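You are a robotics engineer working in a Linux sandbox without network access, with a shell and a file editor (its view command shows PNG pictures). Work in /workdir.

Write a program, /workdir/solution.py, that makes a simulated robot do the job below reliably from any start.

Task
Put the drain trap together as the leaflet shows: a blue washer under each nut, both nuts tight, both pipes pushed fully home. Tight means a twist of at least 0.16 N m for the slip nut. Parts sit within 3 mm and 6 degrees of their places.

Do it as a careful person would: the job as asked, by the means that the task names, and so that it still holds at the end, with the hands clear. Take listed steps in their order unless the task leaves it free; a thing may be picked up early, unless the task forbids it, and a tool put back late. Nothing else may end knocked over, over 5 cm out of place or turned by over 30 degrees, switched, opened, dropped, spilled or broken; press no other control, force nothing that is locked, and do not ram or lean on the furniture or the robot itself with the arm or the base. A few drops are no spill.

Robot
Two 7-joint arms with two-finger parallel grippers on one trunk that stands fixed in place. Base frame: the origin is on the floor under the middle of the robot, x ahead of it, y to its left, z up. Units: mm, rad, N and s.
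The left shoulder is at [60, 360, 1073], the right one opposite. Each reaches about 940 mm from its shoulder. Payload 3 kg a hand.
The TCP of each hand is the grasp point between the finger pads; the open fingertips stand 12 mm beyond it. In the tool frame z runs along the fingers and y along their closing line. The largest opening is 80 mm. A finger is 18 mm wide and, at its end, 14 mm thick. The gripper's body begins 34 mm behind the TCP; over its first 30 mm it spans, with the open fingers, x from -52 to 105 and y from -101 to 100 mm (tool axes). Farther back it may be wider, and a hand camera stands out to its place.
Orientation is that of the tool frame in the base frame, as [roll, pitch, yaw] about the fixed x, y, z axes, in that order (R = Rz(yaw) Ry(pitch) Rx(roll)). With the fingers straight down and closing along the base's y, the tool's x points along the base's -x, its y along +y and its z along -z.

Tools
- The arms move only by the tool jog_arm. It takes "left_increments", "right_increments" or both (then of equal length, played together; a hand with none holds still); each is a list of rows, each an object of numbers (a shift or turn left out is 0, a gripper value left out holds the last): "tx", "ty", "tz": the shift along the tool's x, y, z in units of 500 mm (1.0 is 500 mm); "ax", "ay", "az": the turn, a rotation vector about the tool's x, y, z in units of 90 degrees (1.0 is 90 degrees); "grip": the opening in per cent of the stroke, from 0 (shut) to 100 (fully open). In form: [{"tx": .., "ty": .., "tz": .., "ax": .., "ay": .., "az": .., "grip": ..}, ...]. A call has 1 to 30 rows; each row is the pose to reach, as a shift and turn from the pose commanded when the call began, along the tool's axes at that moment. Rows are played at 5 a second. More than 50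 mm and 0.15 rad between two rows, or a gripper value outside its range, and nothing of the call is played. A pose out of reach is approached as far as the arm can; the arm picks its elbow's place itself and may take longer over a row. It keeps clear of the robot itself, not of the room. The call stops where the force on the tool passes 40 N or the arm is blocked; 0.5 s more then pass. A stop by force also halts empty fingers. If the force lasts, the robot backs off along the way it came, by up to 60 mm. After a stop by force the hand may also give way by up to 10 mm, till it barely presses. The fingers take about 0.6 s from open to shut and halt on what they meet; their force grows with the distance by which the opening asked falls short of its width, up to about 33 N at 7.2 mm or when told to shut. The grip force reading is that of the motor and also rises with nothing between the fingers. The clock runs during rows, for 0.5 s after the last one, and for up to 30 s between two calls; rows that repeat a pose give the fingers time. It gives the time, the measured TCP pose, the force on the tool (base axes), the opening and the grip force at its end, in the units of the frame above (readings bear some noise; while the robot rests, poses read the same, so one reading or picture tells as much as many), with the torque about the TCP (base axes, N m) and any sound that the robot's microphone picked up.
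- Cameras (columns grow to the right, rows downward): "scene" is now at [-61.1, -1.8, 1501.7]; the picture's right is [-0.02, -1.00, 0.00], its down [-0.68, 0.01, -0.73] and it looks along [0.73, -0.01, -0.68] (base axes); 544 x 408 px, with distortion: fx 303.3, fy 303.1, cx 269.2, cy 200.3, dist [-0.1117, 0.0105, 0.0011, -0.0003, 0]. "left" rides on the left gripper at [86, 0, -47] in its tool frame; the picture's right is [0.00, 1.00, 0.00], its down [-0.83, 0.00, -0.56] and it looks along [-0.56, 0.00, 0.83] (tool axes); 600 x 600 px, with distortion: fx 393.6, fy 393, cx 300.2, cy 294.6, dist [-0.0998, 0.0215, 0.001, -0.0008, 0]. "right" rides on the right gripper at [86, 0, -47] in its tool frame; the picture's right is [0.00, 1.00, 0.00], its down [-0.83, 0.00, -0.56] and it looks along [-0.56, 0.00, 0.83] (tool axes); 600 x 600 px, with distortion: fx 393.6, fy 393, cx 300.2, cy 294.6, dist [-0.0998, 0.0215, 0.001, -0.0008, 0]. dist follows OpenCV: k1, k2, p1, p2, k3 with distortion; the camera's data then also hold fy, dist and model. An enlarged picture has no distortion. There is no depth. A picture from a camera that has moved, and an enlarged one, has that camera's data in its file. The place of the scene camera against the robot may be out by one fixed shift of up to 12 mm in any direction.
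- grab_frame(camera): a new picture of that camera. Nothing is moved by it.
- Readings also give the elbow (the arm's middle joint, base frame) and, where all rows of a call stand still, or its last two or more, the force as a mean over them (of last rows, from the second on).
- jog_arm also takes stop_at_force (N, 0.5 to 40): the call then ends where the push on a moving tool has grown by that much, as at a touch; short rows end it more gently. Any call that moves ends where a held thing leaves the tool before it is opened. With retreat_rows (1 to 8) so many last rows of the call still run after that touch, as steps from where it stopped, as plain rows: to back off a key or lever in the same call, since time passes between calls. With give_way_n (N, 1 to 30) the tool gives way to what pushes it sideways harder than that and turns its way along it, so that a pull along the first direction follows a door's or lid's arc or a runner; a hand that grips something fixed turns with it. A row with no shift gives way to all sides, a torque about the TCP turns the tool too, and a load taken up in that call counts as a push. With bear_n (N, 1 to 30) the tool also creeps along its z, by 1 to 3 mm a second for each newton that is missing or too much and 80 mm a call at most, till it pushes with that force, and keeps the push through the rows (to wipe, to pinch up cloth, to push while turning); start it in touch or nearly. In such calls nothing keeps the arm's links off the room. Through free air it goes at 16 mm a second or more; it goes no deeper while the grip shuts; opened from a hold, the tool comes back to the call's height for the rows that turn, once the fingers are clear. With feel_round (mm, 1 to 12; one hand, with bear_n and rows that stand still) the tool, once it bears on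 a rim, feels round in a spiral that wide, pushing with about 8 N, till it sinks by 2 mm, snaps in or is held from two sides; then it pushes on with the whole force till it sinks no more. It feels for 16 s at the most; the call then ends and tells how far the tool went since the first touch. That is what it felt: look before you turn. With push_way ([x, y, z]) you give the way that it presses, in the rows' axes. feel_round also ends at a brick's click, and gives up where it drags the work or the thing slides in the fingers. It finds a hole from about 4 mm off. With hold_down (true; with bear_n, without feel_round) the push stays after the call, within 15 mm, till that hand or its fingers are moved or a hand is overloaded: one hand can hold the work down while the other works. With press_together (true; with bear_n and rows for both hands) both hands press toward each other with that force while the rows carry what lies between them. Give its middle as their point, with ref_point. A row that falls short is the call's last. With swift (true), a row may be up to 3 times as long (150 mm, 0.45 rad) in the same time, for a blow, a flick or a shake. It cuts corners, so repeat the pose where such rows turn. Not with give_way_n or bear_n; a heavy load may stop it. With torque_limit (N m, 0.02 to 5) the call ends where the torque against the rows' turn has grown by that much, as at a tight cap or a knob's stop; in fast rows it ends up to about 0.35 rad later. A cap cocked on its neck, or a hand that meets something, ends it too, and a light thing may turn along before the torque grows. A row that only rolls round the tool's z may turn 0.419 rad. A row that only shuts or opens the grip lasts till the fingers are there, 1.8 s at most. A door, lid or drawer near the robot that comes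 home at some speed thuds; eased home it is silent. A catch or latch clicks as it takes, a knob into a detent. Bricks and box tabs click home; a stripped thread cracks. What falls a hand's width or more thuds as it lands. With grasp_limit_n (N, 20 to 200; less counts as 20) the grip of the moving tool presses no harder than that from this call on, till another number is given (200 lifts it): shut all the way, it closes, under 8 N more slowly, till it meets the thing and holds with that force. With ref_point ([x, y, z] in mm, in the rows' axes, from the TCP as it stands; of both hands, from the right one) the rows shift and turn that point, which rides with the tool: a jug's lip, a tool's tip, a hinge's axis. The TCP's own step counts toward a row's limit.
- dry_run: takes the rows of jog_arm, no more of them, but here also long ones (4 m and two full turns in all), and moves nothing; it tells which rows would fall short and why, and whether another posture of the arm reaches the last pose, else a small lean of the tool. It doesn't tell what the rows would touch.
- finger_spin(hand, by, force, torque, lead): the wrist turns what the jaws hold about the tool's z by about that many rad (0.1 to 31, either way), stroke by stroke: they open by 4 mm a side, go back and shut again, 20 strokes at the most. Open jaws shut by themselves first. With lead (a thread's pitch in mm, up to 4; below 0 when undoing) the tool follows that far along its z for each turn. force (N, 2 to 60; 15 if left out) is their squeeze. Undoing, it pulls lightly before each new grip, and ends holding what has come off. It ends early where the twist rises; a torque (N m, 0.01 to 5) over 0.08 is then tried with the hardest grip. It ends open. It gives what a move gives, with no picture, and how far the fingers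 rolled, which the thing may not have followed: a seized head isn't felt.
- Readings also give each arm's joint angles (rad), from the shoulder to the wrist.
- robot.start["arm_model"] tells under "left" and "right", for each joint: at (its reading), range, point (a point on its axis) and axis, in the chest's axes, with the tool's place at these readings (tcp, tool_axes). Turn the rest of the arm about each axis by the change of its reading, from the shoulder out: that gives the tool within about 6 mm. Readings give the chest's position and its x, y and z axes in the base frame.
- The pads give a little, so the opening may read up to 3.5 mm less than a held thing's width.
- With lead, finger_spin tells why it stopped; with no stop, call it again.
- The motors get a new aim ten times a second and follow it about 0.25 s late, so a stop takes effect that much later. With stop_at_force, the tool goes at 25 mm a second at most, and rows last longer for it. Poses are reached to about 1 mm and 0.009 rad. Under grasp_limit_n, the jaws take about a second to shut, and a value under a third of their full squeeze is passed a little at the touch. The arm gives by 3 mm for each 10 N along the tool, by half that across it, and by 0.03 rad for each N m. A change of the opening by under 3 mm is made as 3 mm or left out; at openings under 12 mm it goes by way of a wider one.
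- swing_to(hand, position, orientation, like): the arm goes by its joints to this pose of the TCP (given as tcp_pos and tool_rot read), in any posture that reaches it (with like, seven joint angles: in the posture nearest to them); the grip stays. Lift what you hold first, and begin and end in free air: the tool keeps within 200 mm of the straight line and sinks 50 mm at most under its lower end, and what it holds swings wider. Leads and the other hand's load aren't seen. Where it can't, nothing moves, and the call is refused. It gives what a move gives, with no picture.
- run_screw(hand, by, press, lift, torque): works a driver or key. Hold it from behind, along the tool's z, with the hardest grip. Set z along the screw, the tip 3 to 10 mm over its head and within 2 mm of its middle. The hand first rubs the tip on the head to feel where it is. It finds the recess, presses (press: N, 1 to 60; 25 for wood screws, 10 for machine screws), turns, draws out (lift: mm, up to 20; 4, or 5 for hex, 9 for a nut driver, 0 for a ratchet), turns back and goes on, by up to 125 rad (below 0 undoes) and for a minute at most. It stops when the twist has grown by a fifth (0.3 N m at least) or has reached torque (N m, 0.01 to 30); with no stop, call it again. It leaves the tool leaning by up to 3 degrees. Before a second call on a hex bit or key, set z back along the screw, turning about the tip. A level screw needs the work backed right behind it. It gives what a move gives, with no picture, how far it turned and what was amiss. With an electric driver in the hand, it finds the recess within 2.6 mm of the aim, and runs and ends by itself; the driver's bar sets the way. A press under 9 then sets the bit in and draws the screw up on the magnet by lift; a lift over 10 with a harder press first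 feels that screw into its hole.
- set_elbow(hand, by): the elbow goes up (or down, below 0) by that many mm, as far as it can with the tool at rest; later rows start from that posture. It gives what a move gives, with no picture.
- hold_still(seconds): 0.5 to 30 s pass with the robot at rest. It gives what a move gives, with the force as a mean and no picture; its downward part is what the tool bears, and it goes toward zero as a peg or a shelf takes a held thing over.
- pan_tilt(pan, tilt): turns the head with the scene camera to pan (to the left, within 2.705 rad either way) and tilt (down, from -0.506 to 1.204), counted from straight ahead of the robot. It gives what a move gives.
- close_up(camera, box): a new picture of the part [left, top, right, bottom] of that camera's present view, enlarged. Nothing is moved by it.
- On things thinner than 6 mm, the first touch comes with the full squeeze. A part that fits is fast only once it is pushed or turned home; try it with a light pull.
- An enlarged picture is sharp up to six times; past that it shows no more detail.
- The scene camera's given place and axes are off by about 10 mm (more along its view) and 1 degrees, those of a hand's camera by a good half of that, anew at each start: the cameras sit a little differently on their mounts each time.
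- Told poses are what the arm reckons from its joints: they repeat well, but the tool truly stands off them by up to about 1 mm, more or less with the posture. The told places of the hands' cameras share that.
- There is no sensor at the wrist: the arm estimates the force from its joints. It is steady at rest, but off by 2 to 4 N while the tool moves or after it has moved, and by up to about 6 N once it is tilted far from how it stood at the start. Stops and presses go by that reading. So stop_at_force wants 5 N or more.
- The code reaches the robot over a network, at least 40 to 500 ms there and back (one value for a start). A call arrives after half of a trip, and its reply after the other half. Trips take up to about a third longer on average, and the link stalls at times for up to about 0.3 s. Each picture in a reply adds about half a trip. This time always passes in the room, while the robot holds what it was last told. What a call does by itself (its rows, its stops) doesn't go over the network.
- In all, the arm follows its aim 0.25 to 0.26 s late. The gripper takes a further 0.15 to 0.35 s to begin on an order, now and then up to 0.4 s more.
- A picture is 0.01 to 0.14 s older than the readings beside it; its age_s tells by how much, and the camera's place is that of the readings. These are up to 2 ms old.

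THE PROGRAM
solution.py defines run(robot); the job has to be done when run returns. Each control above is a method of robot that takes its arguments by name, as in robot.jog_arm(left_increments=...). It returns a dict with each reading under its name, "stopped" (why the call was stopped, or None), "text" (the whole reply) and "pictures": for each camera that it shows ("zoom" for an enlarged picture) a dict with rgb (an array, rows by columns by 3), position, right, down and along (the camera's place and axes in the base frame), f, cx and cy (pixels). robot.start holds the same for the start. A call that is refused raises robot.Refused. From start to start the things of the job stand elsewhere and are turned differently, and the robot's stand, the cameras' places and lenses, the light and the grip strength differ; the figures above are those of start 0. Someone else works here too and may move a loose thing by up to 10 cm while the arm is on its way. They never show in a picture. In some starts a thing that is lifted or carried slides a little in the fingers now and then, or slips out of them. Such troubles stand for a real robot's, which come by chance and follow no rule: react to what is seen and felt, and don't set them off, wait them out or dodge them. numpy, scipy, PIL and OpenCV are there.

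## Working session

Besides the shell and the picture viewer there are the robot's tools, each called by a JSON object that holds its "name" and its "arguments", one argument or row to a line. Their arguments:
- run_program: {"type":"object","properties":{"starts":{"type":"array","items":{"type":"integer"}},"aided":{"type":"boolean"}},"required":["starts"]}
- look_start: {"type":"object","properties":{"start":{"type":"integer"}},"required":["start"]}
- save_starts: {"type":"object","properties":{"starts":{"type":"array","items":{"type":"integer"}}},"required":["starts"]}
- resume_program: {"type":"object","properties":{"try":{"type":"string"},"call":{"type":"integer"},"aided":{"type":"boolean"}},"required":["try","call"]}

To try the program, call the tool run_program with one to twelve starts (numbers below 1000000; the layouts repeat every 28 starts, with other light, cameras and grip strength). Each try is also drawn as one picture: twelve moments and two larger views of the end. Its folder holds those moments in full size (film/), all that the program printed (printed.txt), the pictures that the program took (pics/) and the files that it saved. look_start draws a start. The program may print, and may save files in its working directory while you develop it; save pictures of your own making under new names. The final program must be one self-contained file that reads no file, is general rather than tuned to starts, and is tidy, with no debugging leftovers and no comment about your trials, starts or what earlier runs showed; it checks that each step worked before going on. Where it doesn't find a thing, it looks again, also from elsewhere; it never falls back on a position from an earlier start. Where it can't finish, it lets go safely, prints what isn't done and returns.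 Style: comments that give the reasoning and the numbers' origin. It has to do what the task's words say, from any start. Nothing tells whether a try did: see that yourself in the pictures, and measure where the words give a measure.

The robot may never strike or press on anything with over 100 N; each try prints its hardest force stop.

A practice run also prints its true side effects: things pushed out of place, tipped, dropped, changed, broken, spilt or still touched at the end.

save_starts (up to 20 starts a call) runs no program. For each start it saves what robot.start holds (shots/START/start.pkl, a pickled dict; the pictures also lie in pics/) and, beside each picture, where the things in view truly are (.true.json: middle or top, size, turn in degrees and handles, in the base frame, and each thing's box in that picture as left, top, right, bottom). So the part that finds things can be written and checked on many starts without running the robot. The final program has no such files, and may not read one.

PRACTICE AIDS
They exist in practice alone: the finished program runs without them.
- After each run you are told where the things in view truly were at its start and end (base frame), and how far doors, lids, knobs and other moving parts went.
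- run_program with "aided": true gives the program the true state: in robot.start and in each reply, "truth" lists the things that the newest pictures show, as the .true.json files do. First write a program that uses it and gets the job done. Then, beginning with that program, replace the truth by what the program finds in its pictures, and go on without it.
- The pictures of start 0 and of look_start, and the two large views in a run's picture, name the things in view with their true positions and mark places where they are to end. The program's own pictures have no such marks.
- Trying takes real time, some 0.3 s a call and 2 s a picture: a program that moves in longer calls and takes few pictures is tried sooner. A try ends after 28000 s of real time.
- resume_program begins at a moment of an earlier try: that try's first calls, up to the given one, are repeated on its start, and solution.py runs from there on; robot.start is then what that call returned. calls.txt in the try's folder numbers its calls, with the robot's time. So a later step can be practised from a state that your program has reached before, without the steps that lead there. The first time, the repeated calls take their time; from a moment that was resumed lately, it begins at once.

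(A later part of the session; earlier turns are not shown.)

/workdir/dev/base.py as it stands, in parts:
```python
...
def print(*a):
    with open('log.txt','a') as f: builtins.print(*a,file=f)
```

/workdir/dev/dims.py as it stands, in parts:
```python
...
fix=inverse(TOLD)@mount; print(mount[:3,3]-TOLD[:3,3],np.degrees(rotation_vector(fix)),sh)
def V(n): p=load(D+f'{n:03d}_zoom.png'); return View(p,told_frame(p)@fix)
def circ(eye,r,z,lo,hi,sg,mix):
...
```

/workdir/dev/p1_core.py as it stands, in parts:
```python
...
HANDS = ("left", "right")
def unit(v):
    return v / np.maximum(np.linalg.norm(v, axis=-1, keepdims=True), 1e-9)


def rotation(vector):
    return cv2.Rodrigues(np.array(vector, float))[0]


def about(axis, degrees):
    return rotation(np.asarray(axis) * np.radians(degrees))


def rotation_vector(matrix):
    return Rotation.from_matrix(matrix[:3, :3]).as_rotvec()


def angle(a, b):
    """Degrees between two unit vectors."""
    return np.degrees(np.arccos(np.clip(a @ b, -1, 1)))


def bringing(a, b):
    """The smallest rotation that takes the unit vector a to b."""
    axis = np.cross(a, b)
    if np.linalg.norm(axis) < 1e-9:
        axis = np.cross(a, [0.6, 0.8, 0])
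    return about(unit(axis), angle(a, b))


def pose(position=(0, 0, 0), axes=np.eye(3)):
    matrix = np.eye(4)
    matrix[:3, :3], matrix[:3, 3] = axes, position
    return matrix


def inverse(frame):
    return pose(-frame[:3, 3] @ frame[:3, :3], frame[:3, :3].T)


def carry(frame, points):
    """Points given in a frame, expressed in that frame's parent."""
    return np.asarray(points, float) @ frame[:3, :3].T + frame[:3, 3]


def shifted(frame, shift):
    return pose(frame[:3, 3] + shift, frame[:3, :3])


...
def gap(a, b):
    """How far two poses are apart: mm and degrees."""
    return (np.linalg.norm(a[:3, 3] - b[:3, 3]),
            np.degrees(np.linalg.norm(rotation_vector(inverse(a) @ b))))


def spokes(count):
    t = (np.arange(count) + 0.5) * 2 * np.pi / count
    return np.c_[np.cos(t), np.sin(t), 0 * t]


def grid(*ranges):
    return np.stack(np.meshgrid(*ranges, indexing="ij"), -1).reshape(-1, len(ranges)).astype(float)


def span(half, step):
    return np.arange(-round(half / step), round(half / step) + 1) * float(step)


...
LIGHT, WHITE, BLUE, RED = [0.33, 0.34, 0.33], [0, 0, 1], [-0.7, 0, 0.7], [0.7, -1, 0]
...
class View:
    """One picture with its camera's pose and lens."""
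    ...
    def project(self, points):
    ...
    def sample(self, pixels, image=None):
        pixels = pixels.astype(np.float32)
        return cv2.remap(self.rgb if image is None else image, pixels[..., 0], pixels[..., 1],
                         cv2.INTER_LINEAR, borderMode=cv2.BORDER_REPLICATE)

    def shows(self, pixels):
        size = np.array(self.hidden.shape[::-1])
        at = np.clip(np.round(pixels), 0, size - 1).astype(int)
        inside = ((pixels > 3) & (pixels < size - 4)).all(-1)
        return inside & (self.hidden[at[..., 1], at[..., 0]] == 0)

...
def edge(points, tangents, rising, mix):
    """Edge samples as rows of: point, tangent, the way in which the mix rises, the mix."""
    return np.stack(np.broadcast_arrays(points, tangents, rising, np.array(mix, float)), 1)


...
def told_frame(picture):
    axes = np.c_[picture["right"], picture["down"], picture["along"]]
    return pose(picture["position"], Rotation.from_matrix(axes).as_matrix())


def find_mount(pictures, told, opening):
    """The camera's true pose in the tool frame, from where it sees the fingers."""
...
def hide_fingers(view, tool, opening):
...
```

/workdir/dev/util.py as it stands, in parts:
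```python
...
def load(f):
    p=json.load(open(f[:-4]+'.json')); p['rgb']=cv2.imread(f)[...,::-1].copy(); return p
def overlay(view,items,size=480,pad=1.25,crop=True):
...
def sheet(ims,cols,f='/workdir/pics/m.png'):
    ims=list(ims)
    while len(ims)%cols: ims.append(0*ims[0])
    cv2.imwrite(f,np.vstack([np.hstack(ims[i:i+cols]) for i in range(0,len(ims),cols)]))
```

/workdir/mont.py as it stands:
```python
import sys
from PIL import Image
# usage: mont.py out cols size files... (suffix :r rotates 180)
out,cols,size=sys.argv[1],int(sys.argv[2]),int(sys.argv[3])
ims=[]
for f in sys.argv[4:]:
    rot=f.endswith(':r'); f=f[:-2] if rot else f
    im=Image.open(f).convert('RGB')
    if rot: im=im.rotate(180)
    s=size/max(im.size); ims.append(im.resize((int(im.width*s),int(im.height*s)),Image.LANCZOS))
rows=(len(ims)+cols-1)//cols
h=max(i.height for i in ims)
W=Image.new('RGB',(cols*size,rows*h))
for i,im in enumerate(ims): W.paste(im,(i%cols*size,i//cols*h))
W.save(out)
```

```bash
cd /workdir/dev; sed -i "s|p=load(D+f'{n:03d}_zoom.png')|p=load(sorted(glob.glob(D+'*zoom.png'))[(n-6)//5])|" dims.py; python3 dims.py
```

```text
[-10.22  -0.63   8.02] [-0.65 -0.19 -0.12] 0.9586374695863747
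tail {'ro': 22.07, 'ri': 17.23, 'zf': 104.94, 'rt': 18.93, 'z0': 2.49, 'rb': 18.86} [ 0.33 -1.1   0.52  0.33 -0.9   0.69  0.32 -0.78  0.53  0.55 -0.84  0.48] [ 0.01 -0.07  0.  ]
high {'ro': 25.05, 'rr': 23.48, 'ri': 19.53, 'zi': -2.91, 'rs': 16.98, 'zs': -30.36} [ 0.1  -0.99  0.29  0.22 -0.88  0.49] [-0.03 -0.07  0.  ]
low {'ro': 25.07, 'rr': 23.49, 'ri': 19.55, 'zi': -2.92, 'rs': 17.03, 'zs': -30.4} [-0.23 -1.03  0.32 -0.01 -1.09  0.26] [-0.1  -0.02  0.  ]
nut {'ro': 27.4, 'ri': 21.09, 'rl': 20.08, 'zl': 16.0, 'rb': 28.67, 'z0': 0.02, 'rc': 28.71, 'zc': 17.99} [ 0.26 -0.91  0.13  0.51 -0.65  0.42] [ 0.02 -0.08 -0.  ]
red {'ro': 22.1, 'ri': 12.89, 'zf': 8.96, 'rs': 14.99, 'z0': 0.06} [-0.03 -0.89  0.16  0.1  -0.74  0.43] [-0.03 -0.1   0.  ]
blue {'ro': 23.08, 'rt': 22.12, 'ri': 19.7, 'rm': 19.31, 'zm': 1.33} [ 0.58 -0.87  0.52  0.67 -0.72  0.08] [-0.  -0.2 -0. ]
elbow {'R': 35.02, 'h': 63.02, 'L': 94.41, 'r': 18.94} [-0.03 -0.99 -0.1  -0.08 -0.91  0.04] [ 0.19  0.3  -0.03]
```

```bash
cd /workdir/dev; cat > p2_parts.py <<'E'
# ---------------------------------------------------------------------------
# The parts. All sizes were measured in enlarged hand pictures. A part's frame
# lies in the middle of the face that is lowest in the finished trap, z up.
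# ---------------------------------------------------------------------------


def cylinder_distance(points, radius, low, high):
    out = np.stack([np.hypot(points[..., 0], points[..., 1]) - radius,
                    np.maximum(low - points[..., 2], points[..., 2] - high)], -1)
    return np.linalg.norm(np.maximum(out, 0), axis=-1) + np.minimum(out.max(-1), 0)


def box_distance(points, low, high):
    out = np.maximum(np.asarray(low) - points, points - np.asarray(high))
    return np.linalg.norm(np.maximum(out, 0), axis=-1) + np.minimum(out.max(-1), 0)


def flanks(eye, middles, ways, radius, mix):
    """The two lines along which the sight grazes a tube."""
    toward = eye - middles
    toward = toward - (toward * ways).sum(-1, keepdims=True) * ways
    near = np.minimum(radius / np.maximum(np.linalg.norm(toward, axis=1, keepdims=True), 1e-6), 1)
    toward = unit(toward)
    outs = [near * toward + side * np.sqrt(1 - near ** 2) * np.cross(ways, toward) for side in (1, -1)]
    return np.concatenate([edge(middles + radius * out, ways, -out, mix)[near[:, 0] < 1] for out in outs])


def unhidden(edges, eye, solid):
    """The edge samples that the part itself doesn't cover."""
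    steps = np.arange(1.0, 130, 1.5)[:, None]
    return edges[~solid(edges[:, :1] + steps * unit(eye - edges[:, :1])).any(1)]


class Round:
    """A part turned about z. Its walls are lists of (radius, height), bottom to top."""

    symmetric = True

    def __init__(self, name, mix, outer, inner, creases=(), width=None):
        self.name, self.mix, self.creases = name, mix, creases
        self.outer, self.inner = np.array(outer, float), np.array(inner, float)
        self.radius, self.height = self.outer[:, 0].max(), self.outer[-1, 1]
        self.width = width or 2 * self.radius  # where the pads take it
        self.bore = self.inner[-1, 0]
        self.middle = Z * (self.outer[0, 1] + self.height) / 2
        self.skin = np.concatenate([self.radius * spokes(12) + Z * z
                                    for z in np.linspace(0, self.height, 2 + int(self.height / 25))])

    def solid(self, points):
        r, z = np.hypot(points[..., 0], points[..., 1]), points[..., 2]
        return ((r < np.interp(z, self.outer[:, 1], self.outer[:, 0], left=0, right=0) - 0.1)
                & (r > np.interp(z, self.inner[:, 1], self.inner[:, 0]) + 0.1))

    def distance(self, points):
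        return cylinder_distance(points, max(self.radius, self.width / 2), self.outer[0, 1], self.height)

    def edges(self, eye):
        section = np.r_[self.outer, self.inner[::-1]]
        sides = np.roll(section, -1, 0) - section
        normals = unit(sides[:, ::-1] * [1, -1])
        out, rows = spokes(72), []
        around = np.cross(Z, out)
        for i, (r, z) in enumerate(section):
            a, b = normals[i - 1], normals[i]
            if a[0] * b[1] - a[1] * b[0] > 0:  # only a ridge can be part of the outline
                points = r * out + z * Z
                a, b = a[0] * out + a[1] * Z, b[0] * out + b[1] * Z
                faces_a, faces_b = (((eye - points) * n).sum(1) > 0 for n in (a, b))
                rows.append(edge(points, around, -a - b, self.mix)[faces_a != faces_b])
                if i >= len(self.outer) and z in self.creases:  # a bore is darker than its rim
                    rows.append(edge(points, around, out, LIGHT)[faces_a & faces_b])
            if sides[i, 0] == 0 and sides[i, 1] > 8:
                heights = np.arange(z + 2, z + sides[i, 1] - 1, 3)
                rows.append(flanks(eye, heights[:, None] * Z, Z, r, self.mix))
        return unhidden(np.concatenate(rows), eye, self.solid)


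class Elbow:
    """The outlet elbow: up along z, round a quarter circle, then out along x."""

    name, mix, symmetric = "outlet elbow", WHITE, False
    radius, width, bore = 19.0, 38.0, 17.0
    rise, sweep, length = 62.0, 35.0, 95.0  # straight leg, radius of the curve, reach of the outlet
    level = rise + sweep
    height = level + radius
    middle = np.array([30.0, 0, 70])

    def __init__(self):
        t = np.linspace(0, np.pi / 2, 15)[:, None]
        leg, outlet = np.arange(5, self.rise, 3), np.arange(self.sweep + 3, self.length - 1, 3)
        self.line = np.r_[leg[:, None] * Z,
                          self.sweep * ((1 - np.cos(t)) * X + np.sin(t) * Z) + self.rise * Z,
                          outlet[:, None] * X + self.level * Z]
        self.ways = np.r_[[Z] * len(leg), np.sin(t) * X + np.cos(t) * Z, [X] * len(outlet)]
        self.skin = np.concatenate([carry(pose(self.line[i] - 5 * Z * (i == 0), bringing(Z, self.ways[i])),
                                          self.radius * spokes(8))
                                    for i in np.linspace(0, len(self.line) - 1, 8).astype(int)])

    def distance(self, points):
        x, y, z = points[..., 0], points[..., 1], points[..., 2]
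        curve = np.hypot(np.hypot(x - self.sweep, z - self.rise) - self.sweep, y) - self.radius
        outlet = np.stack([z - self.level, y, x], -1)
        return np.minimum.reduce([cylinder_distance(points, self.radius, 0, self.rise + 1),
                                  np.where((x < self.sweep) & (z > self.rise), curve, np.inf),
                                  cylinder_distance(outlet, self.radius, self.sweep - 1, self.length)])

    def edges(self, eye):
        rows = [flanks(eye, self.line, self.ways, self.radius, WHITE)]
        # The lower end is chamfered, so its outline lies a little above its face.
        for end in (pose(2.5 * Z, about(X, 180)), pose([self.length, 0, self.level], about(Y, 90))):
            out, face = spokes(48) @ end[:3, :3].T, end[:3, 2]
            points, around = end[:3, 3] + self.radius * out, np.cross(face, out)
            open_to_eye = (eye - end[:3, 3]) @ face > 0
            outline = (((eye - points) * out).sum(1) > 0) != open_to_eye
            rows.append(edge(points, around, -out - face, WHITE)[outline])
        return unhidden(np.concatenate(rows), eye, lambda points: self.distance(points) < -0.1)


BLUE_WASHER = Round("blue washer", BLUE, [(22, 0), (23, 2), (23, 6), (22, 8)],
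                    [(19.65, 0), (19.25, 2), (19.25, 6), (19.65, 8)])
RED_WASHER = Round("red washer", RED, [(15, 0), (16.5, 3), (16.5, 9), (22, 9), (22, 13)],
                   [(12.85, 0), (12.85, 13)], creases=(0, 13))
NUT = Round("slip nut", WHITE, [(28.6, 0), (28.6, 18), (27.3, 19.5)],
            [(26, 0), (26, 16), (20, 16), (21, 19.5)], creases=(19.5,), width=60)  # over its ribs
TAILPIECE = Round("tailpiece", WHITE, [(17.6, 0), (18.9, 3), (18.9, 105), (22, 105), (22, 108)],
                  [(17, 0), (17.15, 108)], creases=(108,), width=38)
ELBOW = Elbow()
# A mouth of the bend, with its frame in the rim: the washer's recess, then the socket.
MOUTH = Round("mouth", WHITE, [(25.3, -16), (25.3, -1.5), (25, 0)],
              [(19.5, -16), (19.5, -3), (23.45, -3), (23.45, 0)], creases=(-3, 0))

RECESS, SOCKET = 3.0, 30.4    # under the rim: the washer's seat and the pipe's stop
MOUTH_SPACING = 90.0
MOUTH_HEIGHTS = {"low": 118.0, "high": 148.0}  # over the board
BOARD_THICKNESS = 18.0
RAIL_HEIGHT = 8.0             # the blue washers are laid out on rails
NUT_RESTS, NUT_SEATS = 4.0, 11.0  # its foot under the rim: set on the thread, and screwed home
PITCH = 2.3                   # those 7 mm take three turns


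E
cat > p4_arms.py <<'E'
# ---------------------------------------------------------------------------
# The arms
# ---------------------------------------------------------------------------

DOWN = np.diag([-1.0, 1, -1])  # fingers down, camera toward the robot
STROKE = 80.0
SIDE = {"left": 1, "right": -1}


class Trouble(Exception):
    """A step did not work out."""


def attitude(yaw, lean=0.0):
    """The tool's axes: turned about the vertical, and leaning its camera side down."""
    return about(Z, yaw) @ about(Y, -lean) @ DOWN


class Arm:
    def __init__(self, robot, readings, hand):
        self.robot, self.readings, self.hand, self.side = robot, readings, hand, SIDE[hand]
        model = robot.start["arm_model"][hand]
        joints, way = np.array(model["point"]), np.array(model["tool_axes"])[2]
        self.shoulder = joints[0] + readings["chest position"]
        self.length = np.linalg.norm(joints[3] - joints[0]) + np.linalg.norm(joints[4] - joints[3])
        to_tcp = np.array(model["tcp"]) - joints[4]
        self.wrist_back = to_tcp @ way
        self.wrist_aside = np.linalg.norm(np.cross(to_tcp, way))
        self.posture = list(readings[hand + "_joint angles"])
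        self.mount = inverse(self.tool) @ told_frame(robot.start["pictures"][hand])

    # Readings

    @property
    def tool(self):
        axes = Rotation.from_euler("xyz", self.readings[self.hand + "_tool_rot"]).as_matrix()
        return pose(self.readings[self.hand + "_tcp_pos"], axes)

    @property
    def opening(self):
        return self.readings[self.hand + "_opening"]

    def call(self, control, **arguments):
        reply = getattr(self.robot, control)(**arguments)
        self.readings.update(reply)
        return reply

    def picture(self):
        return self.call("grab_frame", camera=self.hand)["pictures"][self.hand]

    def view(self, picture, tool, opening):
        view = View(picture, tool @ self.mount)
        hide_fingers(view, tool, opening)
        return view

    def look(self):
        return self.view(self.picture(), self.tool, self.opening)

    # Reach

    def bearing(self, point):
        """The direction from the shoulder to a point, in degrees."""
        return np.degrees(np.arctan2(point[1] - self.shoulder[1], point[0] - self.shoulder[0]))

    def wrist(self, tool):
        """The wrist stands beside the tool's axis, on the shoulder's side when the arm is stretched."""
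        way = tool[:3, 2]
        back = tool[:3, 3] - self.wrist_back * way
        home = self.shoulder - back
        return back + self.wrist_aside * unit(home - (home @ way) * way)

    def slack(self, tool):
        """How many mm the arm could still stretch."""
        return self.length - np.linalg.norm(self.wrist(tool) - self.shoulder)

    def yaw(self, tool):
        """The turn about the tool's axis, counted so that it never crosses the last joint's stop."""
        x = bringing(tool[:3, 2], -Z) @ tool[:3, 0]
        middle = self.bearing(tool[:3, 3]) - 45 * self.side  # the joint's range is lopsided by 45 degrees
        return middle + (np.degrees(np.arctan2(-x[1], -x[0])) - middle + 180) % 360 - 180

    def roll(self, tool):
        """Roughly how far the last joint is from the middle of its range of +-164 degrees."""
        return self.yaw(tool) - self.bearing(tool[:3, 3]) + 45 * self.side

    def reaches(self, tool, slack=6):
        return self.slack(tool) > slack and abs(self.roll(tool)) < 150

    # Motion

    def line(self, start, end, step=40.0, turn=7.5):
        """Poses along a straight line; the default steps stay within a row's 50 mm and 0.15 rad."""
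        yaws = self.yaw(start), self.yaw(end)
        tilts = [rotation_vector(bringing(-Z, tool[:3, 2])) for tool in (start, end)]
        degrees = abs(yaws[1] - yaws[0]) + np.degrees(np.linalg.norm(tilts[1] - tilts[0]))
        count = int(max(gap(start, end)[0] / step, degrees / turn)) + 1
        return [pose(start[:3, 3] + s * (end[:3, 3] - start[:3, 3]),
                     rotation(tilts[0] + s * (tilts[1] - tilts[0])) @ attitude(yaws[0] + s * (yaws[1] - yaws[0])))
                for s in np.arange(1, count + 1) / count]

    def route(self, corners, start=None, **steps):
        corners = [self.tool if start is None else start] + list(corners)
        return [tool for a, b in zip(corners, corners[1:]) for tool in self.line(a, b, **steps)]

    def rows(self, tools, opening=None):
        back, rows = inverse(self.tool), []
        for tool in tools:
            step = back @ tool
            values = np.r_[step[:3, 3] / 500, rotation_vector(step) / (np.pi / 2)]
            rows.append(dict(zip(("tx", "ty", "tz", "ax", "ay", "az"), values.tolist())))
            if opening is not None:
                rows[-1]["grip"] = float(np.clip(100 * opening / STROKE, 0, 100))
        return rows

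    def play(self, rows, **options):
        """Returns why the call stopped early, or None."""
        return self.call("jog_arm", **{self.hand + "_increments": rows}, **options)["stopped"]

    def move(self, *corners, opening=None, **steps):
        """Go through free air. The last pose is repeated so that the arm settles before it is read."""
        tools = self.route(corners, **steps)
        while tools:
            now, tools = tools[:28], tools[28:]
            stopped = self.play(self.rows(now + 2 * now[-1:], opening))
            if stopped:
                raise Trouble(f"the {self.hand} hand was stopped on its way: {stopped}")

    def settle(self, tool):
        """Go to a pose, and take out what the arm missed it by."""
        for _ in range(3):
            self.move(tool, step=15)
            if (np.array(gap(self.tool, tool)) < (0.45, 0.3)).all():
                break

    def feel(self, tool, force, step=3.0):
        """Creep toward a pose; True if something was met on the way."""
        tools = self.route([tool], step=max(step, gap(self.tool, tool)[0] / 27))
        return self.play(self.rows(tools + 2 * tools[-1:]), stop_at_force=force) is not None

    def grip(self, opening):
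        self.play(self.rows(3 * [self.tool], opening))

    def can_follow(self, *corners):
        """Ask the robot itself, which also knows its other joints' stops and its own body."""
        tools = self.route(corners, step=150, turn=35)
        try:
            return "every row is in reach" in self.robot.dry_run(
                **{self.hand + "_increments": self.rows(tools[:30])})["text"]
        except self.robot.Refused:
            return False


E
cat > e6.py <<'E'
import pickle
def run(robot):
    R=dict(robot.start); arms=[Arm(robot,R,h) for h in HANDS]; out=[]; T={}
    def keep(a,p):
        out.append((a.hand,p,a.tool,a.opening))
        for t in R['truth']: T[(t['name'],tuple(t['centre']))]=t
    for a in arms: keep(a,robot.start['pictures'][a.hand])
    y0=[t['centre'][1]+200 for t in T.values() if t['name']=='outlet elbow'][0]
    for a in arms: a.move(pose([570,a.side*230,1090],attitude(-a.side*15,-5)))
    for a in arms: keep(a,a.picture())
    for a in arms: a.move(pose([760,y0+a.side*290,1090],attitude(-a.side*70,-5)))
    for a in arms: keep(a,a.picture())
    pickle.dump((out,list(T.values()),[a.mount for a in arms]),open('survey.pkl','wb'))
E
cat p1_core.py p2_parts.py p4_arms.py e6.py > ../solution.py
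```

```text
(no output)
```

{"name": "run_program", "arguments": {
  "starts": [1,10],
  "aided": true
}}

```text
start 1: the program ran to its end; ended at 10 s after 8 calls; force stops 0; side effects: none; picture: runs/011_start1/film.png
truly, at the start (base frame, mm): slip washer middle [668.0, 175.0, 770.0], turned -90.0 degrees; slip washer middle [668.0, -45.0, 770.0], turned -90.0 degrees; flanged tailpiece middle [743.0, 225.0, 812.0], turned 0.0 degrees; outlet elbow middle [813.0, -135.0, 815.0], turned -90.0 degrees; flange washer middle [888.0, 44.0, 764.0], turned 177.0 degrees; slip nut middle [694.0, 107.0, 768.0], turned 93.0 degrees; slip nut middle [715.0, -160.0, 768.0], turned 34.0 degrees; trap bend middle [793.0, 65.0, 832.0], turned -90.0 degrees; trap board middle [743.0, 65.0, 789.0], turned -90.0 degrees
truly, at the end (base frame, mm): slip washer middle [668.0, 175.0, 770.0], turned -90.0 degrees; slip washer middle [668.0, -45.0, 770.0], turned -90.0 degrees; flanged tailpiece middle [743.0, 225.0, 812.0], turned 0.0 degrees; outlet elbow middle [813.0, -135.0, 815.0], turned -90.0 degrees; flange washer middle [888.0, 44.0, 764.0], turned 177.0 degrees; slip nut middle [694.0, 107.0, 768.0], turned 93.0 degrees; slip nut middle [715.0, -160.0, 768.0], turned 34.0 degrees; trap bend middle [793.0, 65.0, 832.0], turned -90.0 degrees; trap board middle [743.0, 65.0, 789.0], turned -90.0 degrees

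start 10: the program ran to its end; ended at 10 s after 8 calls; force stops 0; side effects: none; picture: runs/011_start10/film.png
truly, at the start (base frame, mm): slip washer middle [668.0, 125.0, 770.0], turned -90.0 degrees; slip washer middle [668.0, -95.0, 770.0], turned -90.0 degrees; flanged tailpiece middle [796.0, 343.0, 761.0], turned 169.0 degrees; outlet elbow middle [813.0, -185.0, 815.0], turned -90.0 degrees; flange washer middle [602.0, -186.0, 764.0], turned -23.0 degrees; slip nut middle [584.0, 130.0, 764.0], turned -87.0 degrees; slip nut middle [678.0, -195.0, 768.0], turned -90.0 degrees; trap bend middle [793.0, 15.0, 832.0], turned -90.0 degrees; trap board middle [743.0, 15.0, 789.0], turned -90.0 degrees
truly, at the end (base frame, mm): slip washer middle [668.0, 125.0, 770.0], turned -90.0 degrees; slip washer middle [668.0, -95.0, 770.0], turned -90.0 degrees; flanged tailpiece middle [796.0, 343.0, 761.0], turned 169.0 degrees; outlet elbow middle [813.0, -185.0, 815.0], turned -90.0 degrees; flange washer middle [602.0, -186.0, 764.0], turned -23.0 degrees; slip nut middle [584.0, 130.0, 764.0], turned -87.0 degrees; slip nut middle [678.0, -195.0, 768.0], turned -90.0 degrees; trap bend middle [793.0, 15.0, 832.0], turned -90.0 degrees; trap board middle [743.0, 15.0, 789.0], turned -90.0 degrees
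```

```bash
cd /workdir; ls runs; python3 mont.py pics/m.png 4 400 $(ls runs/01[12]_start*/pics/*.png | grep -v 000_ | sed 's/$/:r/')
```

```text
002_start1
004_start0
005_start4
006_start4
007_start4
008_start4
009_start4
010_start4
011_start1
011_start10
```

View /workdir/pics/m.png

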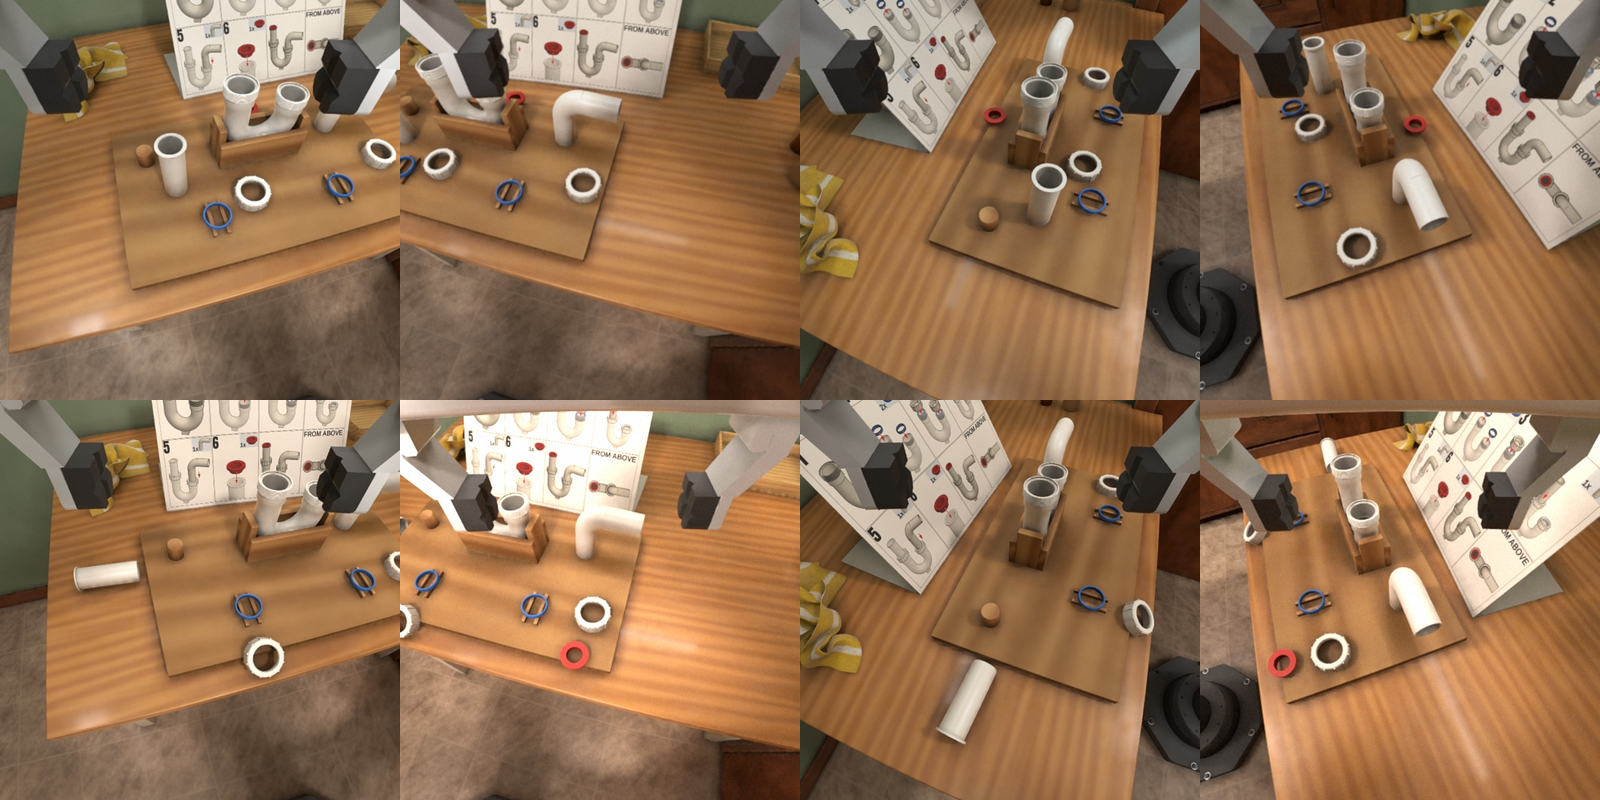

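```bash
cd /workdir/dev; cat > p3_find.py <<'E'
# ---------------------------------------------------------------------------
# Finding things. Cheap cues give guesses; the edge models then have to confirm
# a guess from two places, which also rules out the drawings on the leaflet.
# ---------------------------------------------------------------------------

CONFIRMED = 0.5  # share of a model's samples on an edge; chance gives about 0.25


def colour_mask(view, mix):
    """Colour ratios, so that brightness doesn't matter. Wood has green/red 0.65, blue/red 0.4."""
    r, g, b = np.moveaxis(view.rgb + 4, 2, 0)
    if mix == BLUE:
        mask = (b > 1.2 * r) & (b > 1.08 * g) & (b - r > 10)
    elif mix == RED:
        mask = (g < 0.48 * r) & (b > 0.68 * g) & (r > 50)
    else:
        mask = (b > 0.62 * r) & (b < 1.25 * r) & (g < 1.08 * r) & (b > 1.25 * np.median(b))
    return (mask & (view.hidden == 0)).astype(np.uint8)


def circle_from(view, outline):
    """The direction, angular radius and two possible axes of a circle with this outline, or None."""
    rays = view.rays(outline)
    axes = bringing(Z, unit(rays.mean(0)))
    flat = rays @ axes
    flat = 1000 * flat[:, :2] / flat[:, 2:]
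    middle, sizes, degrees = cv2.fitEllipse(flat.astype(np.float32))
    if not min(sizes) > 0.25 * max(sizes):
        return None
    ways = about(Z, degrees)
    if abs(np.linalg.norm((flat - middle) @ ways[:2, :2] / sizes * 2, axis=1) - 1).mean() > 0.05:
        return None
    ray = axes @ unit(np.r_[middle, 1000])
    aslant, short = min(sizes) / max(sizes), axes @ ways[:, np.argmin(sizes)]
    return ray, max(sizes) / 2000, [s * np.sqrt(1 - aslant ** 2) * short - aslant * ray for s in (1, -1)]


def holes(view):
    """Round holes in white things. Light and shade vary, so many thresholds are tried."""
    found = []
    for level in range(240, 40, -12):
        outlines, family = cv2.findContours((view.rgb[..., 2] > level).astype(np.uint8),
                                            cv2.RETR_CCOMP, cv2.CHAIN_APPROX_NONE)
        for i, outline in enumerate(outlines):
            circle = family[0, i, 3] >= 0 and len(outline) > 45 and circle_from(view, outline)
            if circle and not any(np.linalg.norm(circle[0] - ray) + abs(circle[1] - size) < 0.2 * size
                                  for ray, size, _ in found):
                found.append(circle)
    return found


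def discs(view, mix):
    """Round patches of a colour."""
    mask = cv2.morphologyEx(colour_mask(view, mix), cv2.MORPH_CLOSE, np.ones((5, 5), np.uint8))
    hulls = [cv2.convexHull(outline) for outline in
             cv2.findContours(mask, cv2.RETR_EXTERNAL, cv2.CHAIN_APPROX_NONE)[0] if len(outline) > 45]
    return list(filter(None, (circle_from(view, hull) for hull in hulls if len(hull) > 7)))


def confirm(views, model, frame, pivot):
    """How well the two best views bear a pose out, and the pose that they give together."""
    shares = [fit([view], model, frame, [2, 2, 2, 3, 3, 3], (5, 2.5, 1.5), pivot)[1] for view in views]
    order = np.argsort(shares)[::-1]
    good = [views[i] for i in order if shares[i] > CONFIRMED]
    if len(good) < 2:
        return 0.0, frame
    return shares[order[0]] + shares[order[1]], fit(good, model, frame, [4, 4, 4, 6, 6, 6], (5, 4), pivot)[0]


def mouth_frame(which):
    """A mouth in the bench frame: origin on the board under the bend, y toward the high mouth."""
    return pose([0, MOUTH_SPACING / 2 * (1 if which == "high" else -1), MOUTH_HEIGHTS[which]])


def both_mouths(eye):
    rows = []
    for which in MOUTH_HEIGHTS:
        place = mouth_frame(which)[:3, 3]
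        rows.append(MOUTH.edges(eye - place))
        rows[-1][:, 0] += place
    return np.concatenate(rows)


def find_bench(views):
    """The bench frame from a pair of mouths at the right spacing and heights, or None."""
    rims = []
    for view in views:
        for ray, size, axes in holes(view):
            if max(axis[2] for axis in axes) > 0.9:
                first = pose(view.eye + ray * MOUTH.inner[0, 0] / size + RECESS * Z)
                frame, share = fit([view], MOUTH.edges, first, [15, 15, 15, 0, 0, 0])
                if share > 0.8 * CONFIRMED:
                    rims.append((share, frame[:3, 3]))
    rims = [rim for _, rim in sorted(rims, key=lambda entry: -entry[0])]
    step, tried, best = MOUTH_HEIGHTS["high"] - MOUTH_HEIGHTS["low"], [], (0.0, None)
    for high in rims:
        for low in rims:
            dx, dy, dz = high - low
            origin = (high + low) / 2 - Z * np.mean(list(MOUTH_HEIGHTS.values()))
            if (abs(np.hypot(dx, dy) - MOUTH_SPACING) < 8 and abs(dz - step) < 10
                    and all(np.linalg.norm(origin - other) > 3 for other in tried)):
                tried.append(origin)
                frame = pose(origin, rotation(Z * np.arctan2(-dx, dy)))
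                frame = fit(views, both_mouths, frame, [4, 4, 4, 0, 0, 4], (6, 4, 3))[0]
                best = max(best, (confirm(views, both_mouths, frame, 133 * Z)[0], frame), key=lambda e: e[0])
    return best[1]


# Where loose parts are looked for, in the bench frame: the board and as far round it as the arms reach.
SEARCH_LOW, SEARCH_HIGH = np.array([-330, -560]), np.array([210, 560])


def rests(kind, frame, bench, doubt):
    """Whether a part so placed would lie on the table, the board or the rails."""
    skin = carry(inverse(bench) @ frame, kind.skin)
    return (-BOARD_THICKNESS - doubt < skin[:, 2].min() < RAIL_HEIGHT + doubt
            and (skin[0, :2] > SEARCH_LOW).all() and (skin[0, :2] < SEARCH_HIGH).all())


def round_guesses(kind, view, circles):
    """Poses, either way up, for a part whose hole (white ones) or outline (washers) was seen."""
    radius, level = {NUT: (20.5, 18.5), TAILPIECE: (17.15, 108), RED_WASHER: (22, 11), BLUE_WASHER: (23, 4)}[kind]
    for ray, size, axes in circles:
        seen = view.eye + ray * radius / size
        if kind is TAILPIECE:
            axes = [Z]
        else:
            axes = [Z] + [axis for axis in axes if 0.4 < axis[2] < 0.98] + [-Z] * (kind is not BLUE_WASHER)
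        for axis in axes:
            yield pose(seen - level * axis, bringing(Z, axis))


def pipe_guesses(kind, views, bench):
    """Poses of a lying pipe, or the upright elbow: its core is white in all views, and its sides aren't."""
    cell, reach = 4, 30
    xs, ys = (np.arange(a, b, cell) for a, b in zip(SEARCH_LOW, SEARCH_HIGH))
    masks = [colour_mask(view, WHITE).astype(np.float32) for view in views]

    def whiteness(level):
        white = seen = 0
        for view, mask in zip(views, masks):
            at = view.project(carry(bench, grid(xs, ys, [level]))).reshape(len(xs), len(ys), 2)
            white, seen = white + view.sample(at, mask) * view.shows(at), seen + view.shows(at)
        return ((white / np.maximum(seen, 2)) ** 2).astype(np.float32)

    line = ELBOW.line if kind is ELBOW else np.arange(4, 105, 3)[:, None] * Z
    stances = [(pose(Z * level, about(X, roll)), line, level)
               for level in (19, 19 - BOARD_THICKNESS) for roll in ((90, -90) if kind is ELBOW else (90,))]
    if kind is ELBOW:
        stances.append((pose(), line[line[:, 2] > ELBOW.level - 8], ELBOW.level))
    cells = grid(span(reach, 1), span(reach, 1)) * cell
    for stance, core, level in stances:
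        core, white, peaks = carry(stance, core), whiteness(level), []
        middle = core.mean(0) * [1, 1, 0]
        for yaw in range(0, 360, 10):
            away = np.linalg.norm(cells[:, None] - ((core - middle) @ about(Z, yaw).T)[:, :2], axis=2)
            inside, beside = away[:, 3:-3].min(1) < 14, abs(away.min(1) - 30) < 6
            kernel = (inside / inside.sum() - beside / beside.sum()).reshape(2 * reach + 1, -1)
            match = cv2.filter2D(white, -1, kernel)
            i, j = np.unravel_index(match.argmax(), match.shape)
            peaks.append((match.max(), pose([xs[i], ys[j], 0], about(Z, yaw)) @ shifted(stance, -middle)))
        for i, (match, frame) in enumerate(peaks):
            if match > 0.4 and match >= max(peaks[i - 1][0], peaks[(i + 1) % len(peaks)][0]):
                yield bench @ frame


def find_parts(views, bench, wanted):
    """The loose parts as (kind, pose), at most as many of a kind as the list wanted names."""
    white_holes, found = [holes(view) for view in views], []
    for kind in dict.fromkeys(wanted):
        guesses = []
        if kind is not ELBOW:
            for view, circles in zip(views, white_holes):
                circles = circles if kind.mix == WHITE else discs(view, kind.mix)
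                guesses += [fit([view], kind.edges, frame, [15, 15, 15, 8, 8, 0], pivot=kind.middle)
                            for frame in round_guesses(kind, view, circles) if rests(kind, frame, bench, 60)]
            guesses = [guess for guess in guesses if guess[1] > CONFIRMED]
        if kind in (ELBOW, TAILPIECE):
            guesses += [fit(views, kind.edges, frame, [6, 6, 6, 8, 8, 8], (9, 7, 5, 4), kind.middle)
                        for frame in pipe_guesses(kind, views, bench)]
        found += [(*confirm(views, kind.edges, frame, kind.middle), kind)
                  for frame, _ in guesses if rests(kind, frame, bench, 15)]
    parts = []
    for score, frame, kind in sorted(found, key=lambda entry: -entry[0]):
        middle = carry(frame, kind.middle)
        if (score and rests(kind, frame, bench, 7)
                and sum(other is kind for other, _ in parts) < wanted.count(kind)
                and all(np.linalg.norm(carry(place, other.middle) - middle) > 25 for other, place in parts)):
            parts.append((kind, frame))
    return parts


E
cat > tfind.py <<'E'
import sys,time
for f in('p1_core','p2_parts','p3_find','util'): exec(open(f+'.py').read())
NAME={'slip washer':BLUE_WASHER,'slip nut':NUT,'flange washer':RED_WASHER,'flanged tailpiece':TAILPIECE,'outlet elbow':ELBOW}
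ims=[]
for f in sys.argv[1:]:
    out,T,mounts=pickle.load(open(f+'/survey.pkl','rb')); t0=time.time(); M={}
    for h,m in zip(HANDS,mounts):
        M[h],sh=find_mount([o[1] for o in out if o[0]==h],m,79.93); print(h,round(sh,2),end=' ')
    views=[]
    for h,p,tool,o in out[2:]:
        v=View(p,tool@M[h]); hide_fingers(v,tool,o); views.append(v)
    bench=find_bench(views); print(f,bench[:3,3],np.degrees(rotation_vector(bench)),time.time()-t0)
    parts=find_parts(views,bench,[BLUE_WASHER]*2+[NUT]*2+[TAILPIECE,ELBOW,RED_WASHER]); print(time.time()-t0)
    for k,fr in parts:
        c=carry(fr,k.middle if k is not ELBOW else [38,0,58]); t=min((t for t in T if NAME.get(t['name']) is k),key=lambda t:np.linalg.norm(c-t['centre']))
        print('  ',k.name,c,c-t['centre'],round(angle(fr[:3,2],Z)),t['tilt'],np.array([fit([v],k.edges,fr,[2,2,2,3,3,3],(5,2.5,1.5),k.middle)[1] for v in views]))
    ims+=[overlay(v,[(fr,k.edges) for k,fr in parts]+[(bench,both_mouths)],600,crop=False) for v in views[1:4]]
sheet(ims[:6],3)
E
python3 tfind.py ../runs/011_start1 ../runs/011_start10
```

```text
left 0.97 right 0.96 ../runs/011_start1 [792.08  65.31 758.19] [ 0.    0.   -0.02] 2.427402973175049
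10.98328423500061
   blue washer [667.05 175.1  771.28] [-0.95  0.1   1.28] 1 0 [1.   1.   1.   0.89]
   blue washer [667.14 -44.18 770.98] [-0.86  0.82  0.98] 0 0 [1.   0.98 0.95 0.98]
   outlet elbow [ 812.13 -133.9   814.52] [-0.87  1.1  -0.48] 3 3 [1.   0.74 0.62 0.8 ]
   tailpiece [742.   224.78 812.32] [-1.   -0.22  0.32] 0 0 [0.89 0.   0.84 0.68]
   red washer [886.69  44.36 765.6 ] [-1.31  0.36  1.6 ] 3 0 [0.23 0.55 0.92 0.93]
   slip nut [ 714.13 -158.8   768.22] [-0.87  1.2   0.22] 0 0 [0.75 0.65 0.67 0.65]
   slip nut [692.83 107.36 768.82] [-1.17  0.36  0.82] 0 0 [0.72 0.61 0.61 0.61]
left 0.97 right 0.95 ../runs/011_start10 [793.81  18.25 755.42] [0.   0.   0.39] 2.1774744987487793
9.777140378952026
   blue washer [668.36 124.05 770.4 ] [ 0.36 -0.95  0.4 ] 1 0 [1. 1. 1. 0.]
   blue washer [668.64 -95.76 770.71] [ 0.64 -0.76  0.71] 0 0 [0.99 1.   0.96 0.98]
   red washer [ 603.16 -187.06  764.74] [ 1.16 -1.06  0.74] 1 0 [0.   0.98 0.   0.97]
   tailpiece [796.08 342.96 761.67] [ 0.08 -0.04  0.67] 88 88 [0.88 0.   0.99 0.63]
   outlet elbow [ 813.75 -185.54  815.15] [ 0.75 -0.54  0.15] 3 3 [0.   0.84 0.66 0.84]
   slip nut [583.83 128.5  763.48] [-0.17 -1.5  -0.52] 31 31 [0.69 0.   0.87 0.69]
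   slip nut [ 678.79 -195.38  768.81] [ 0.79 -0.38  0.81] 2 0 [0.   0.64 0.67 0.63]
```

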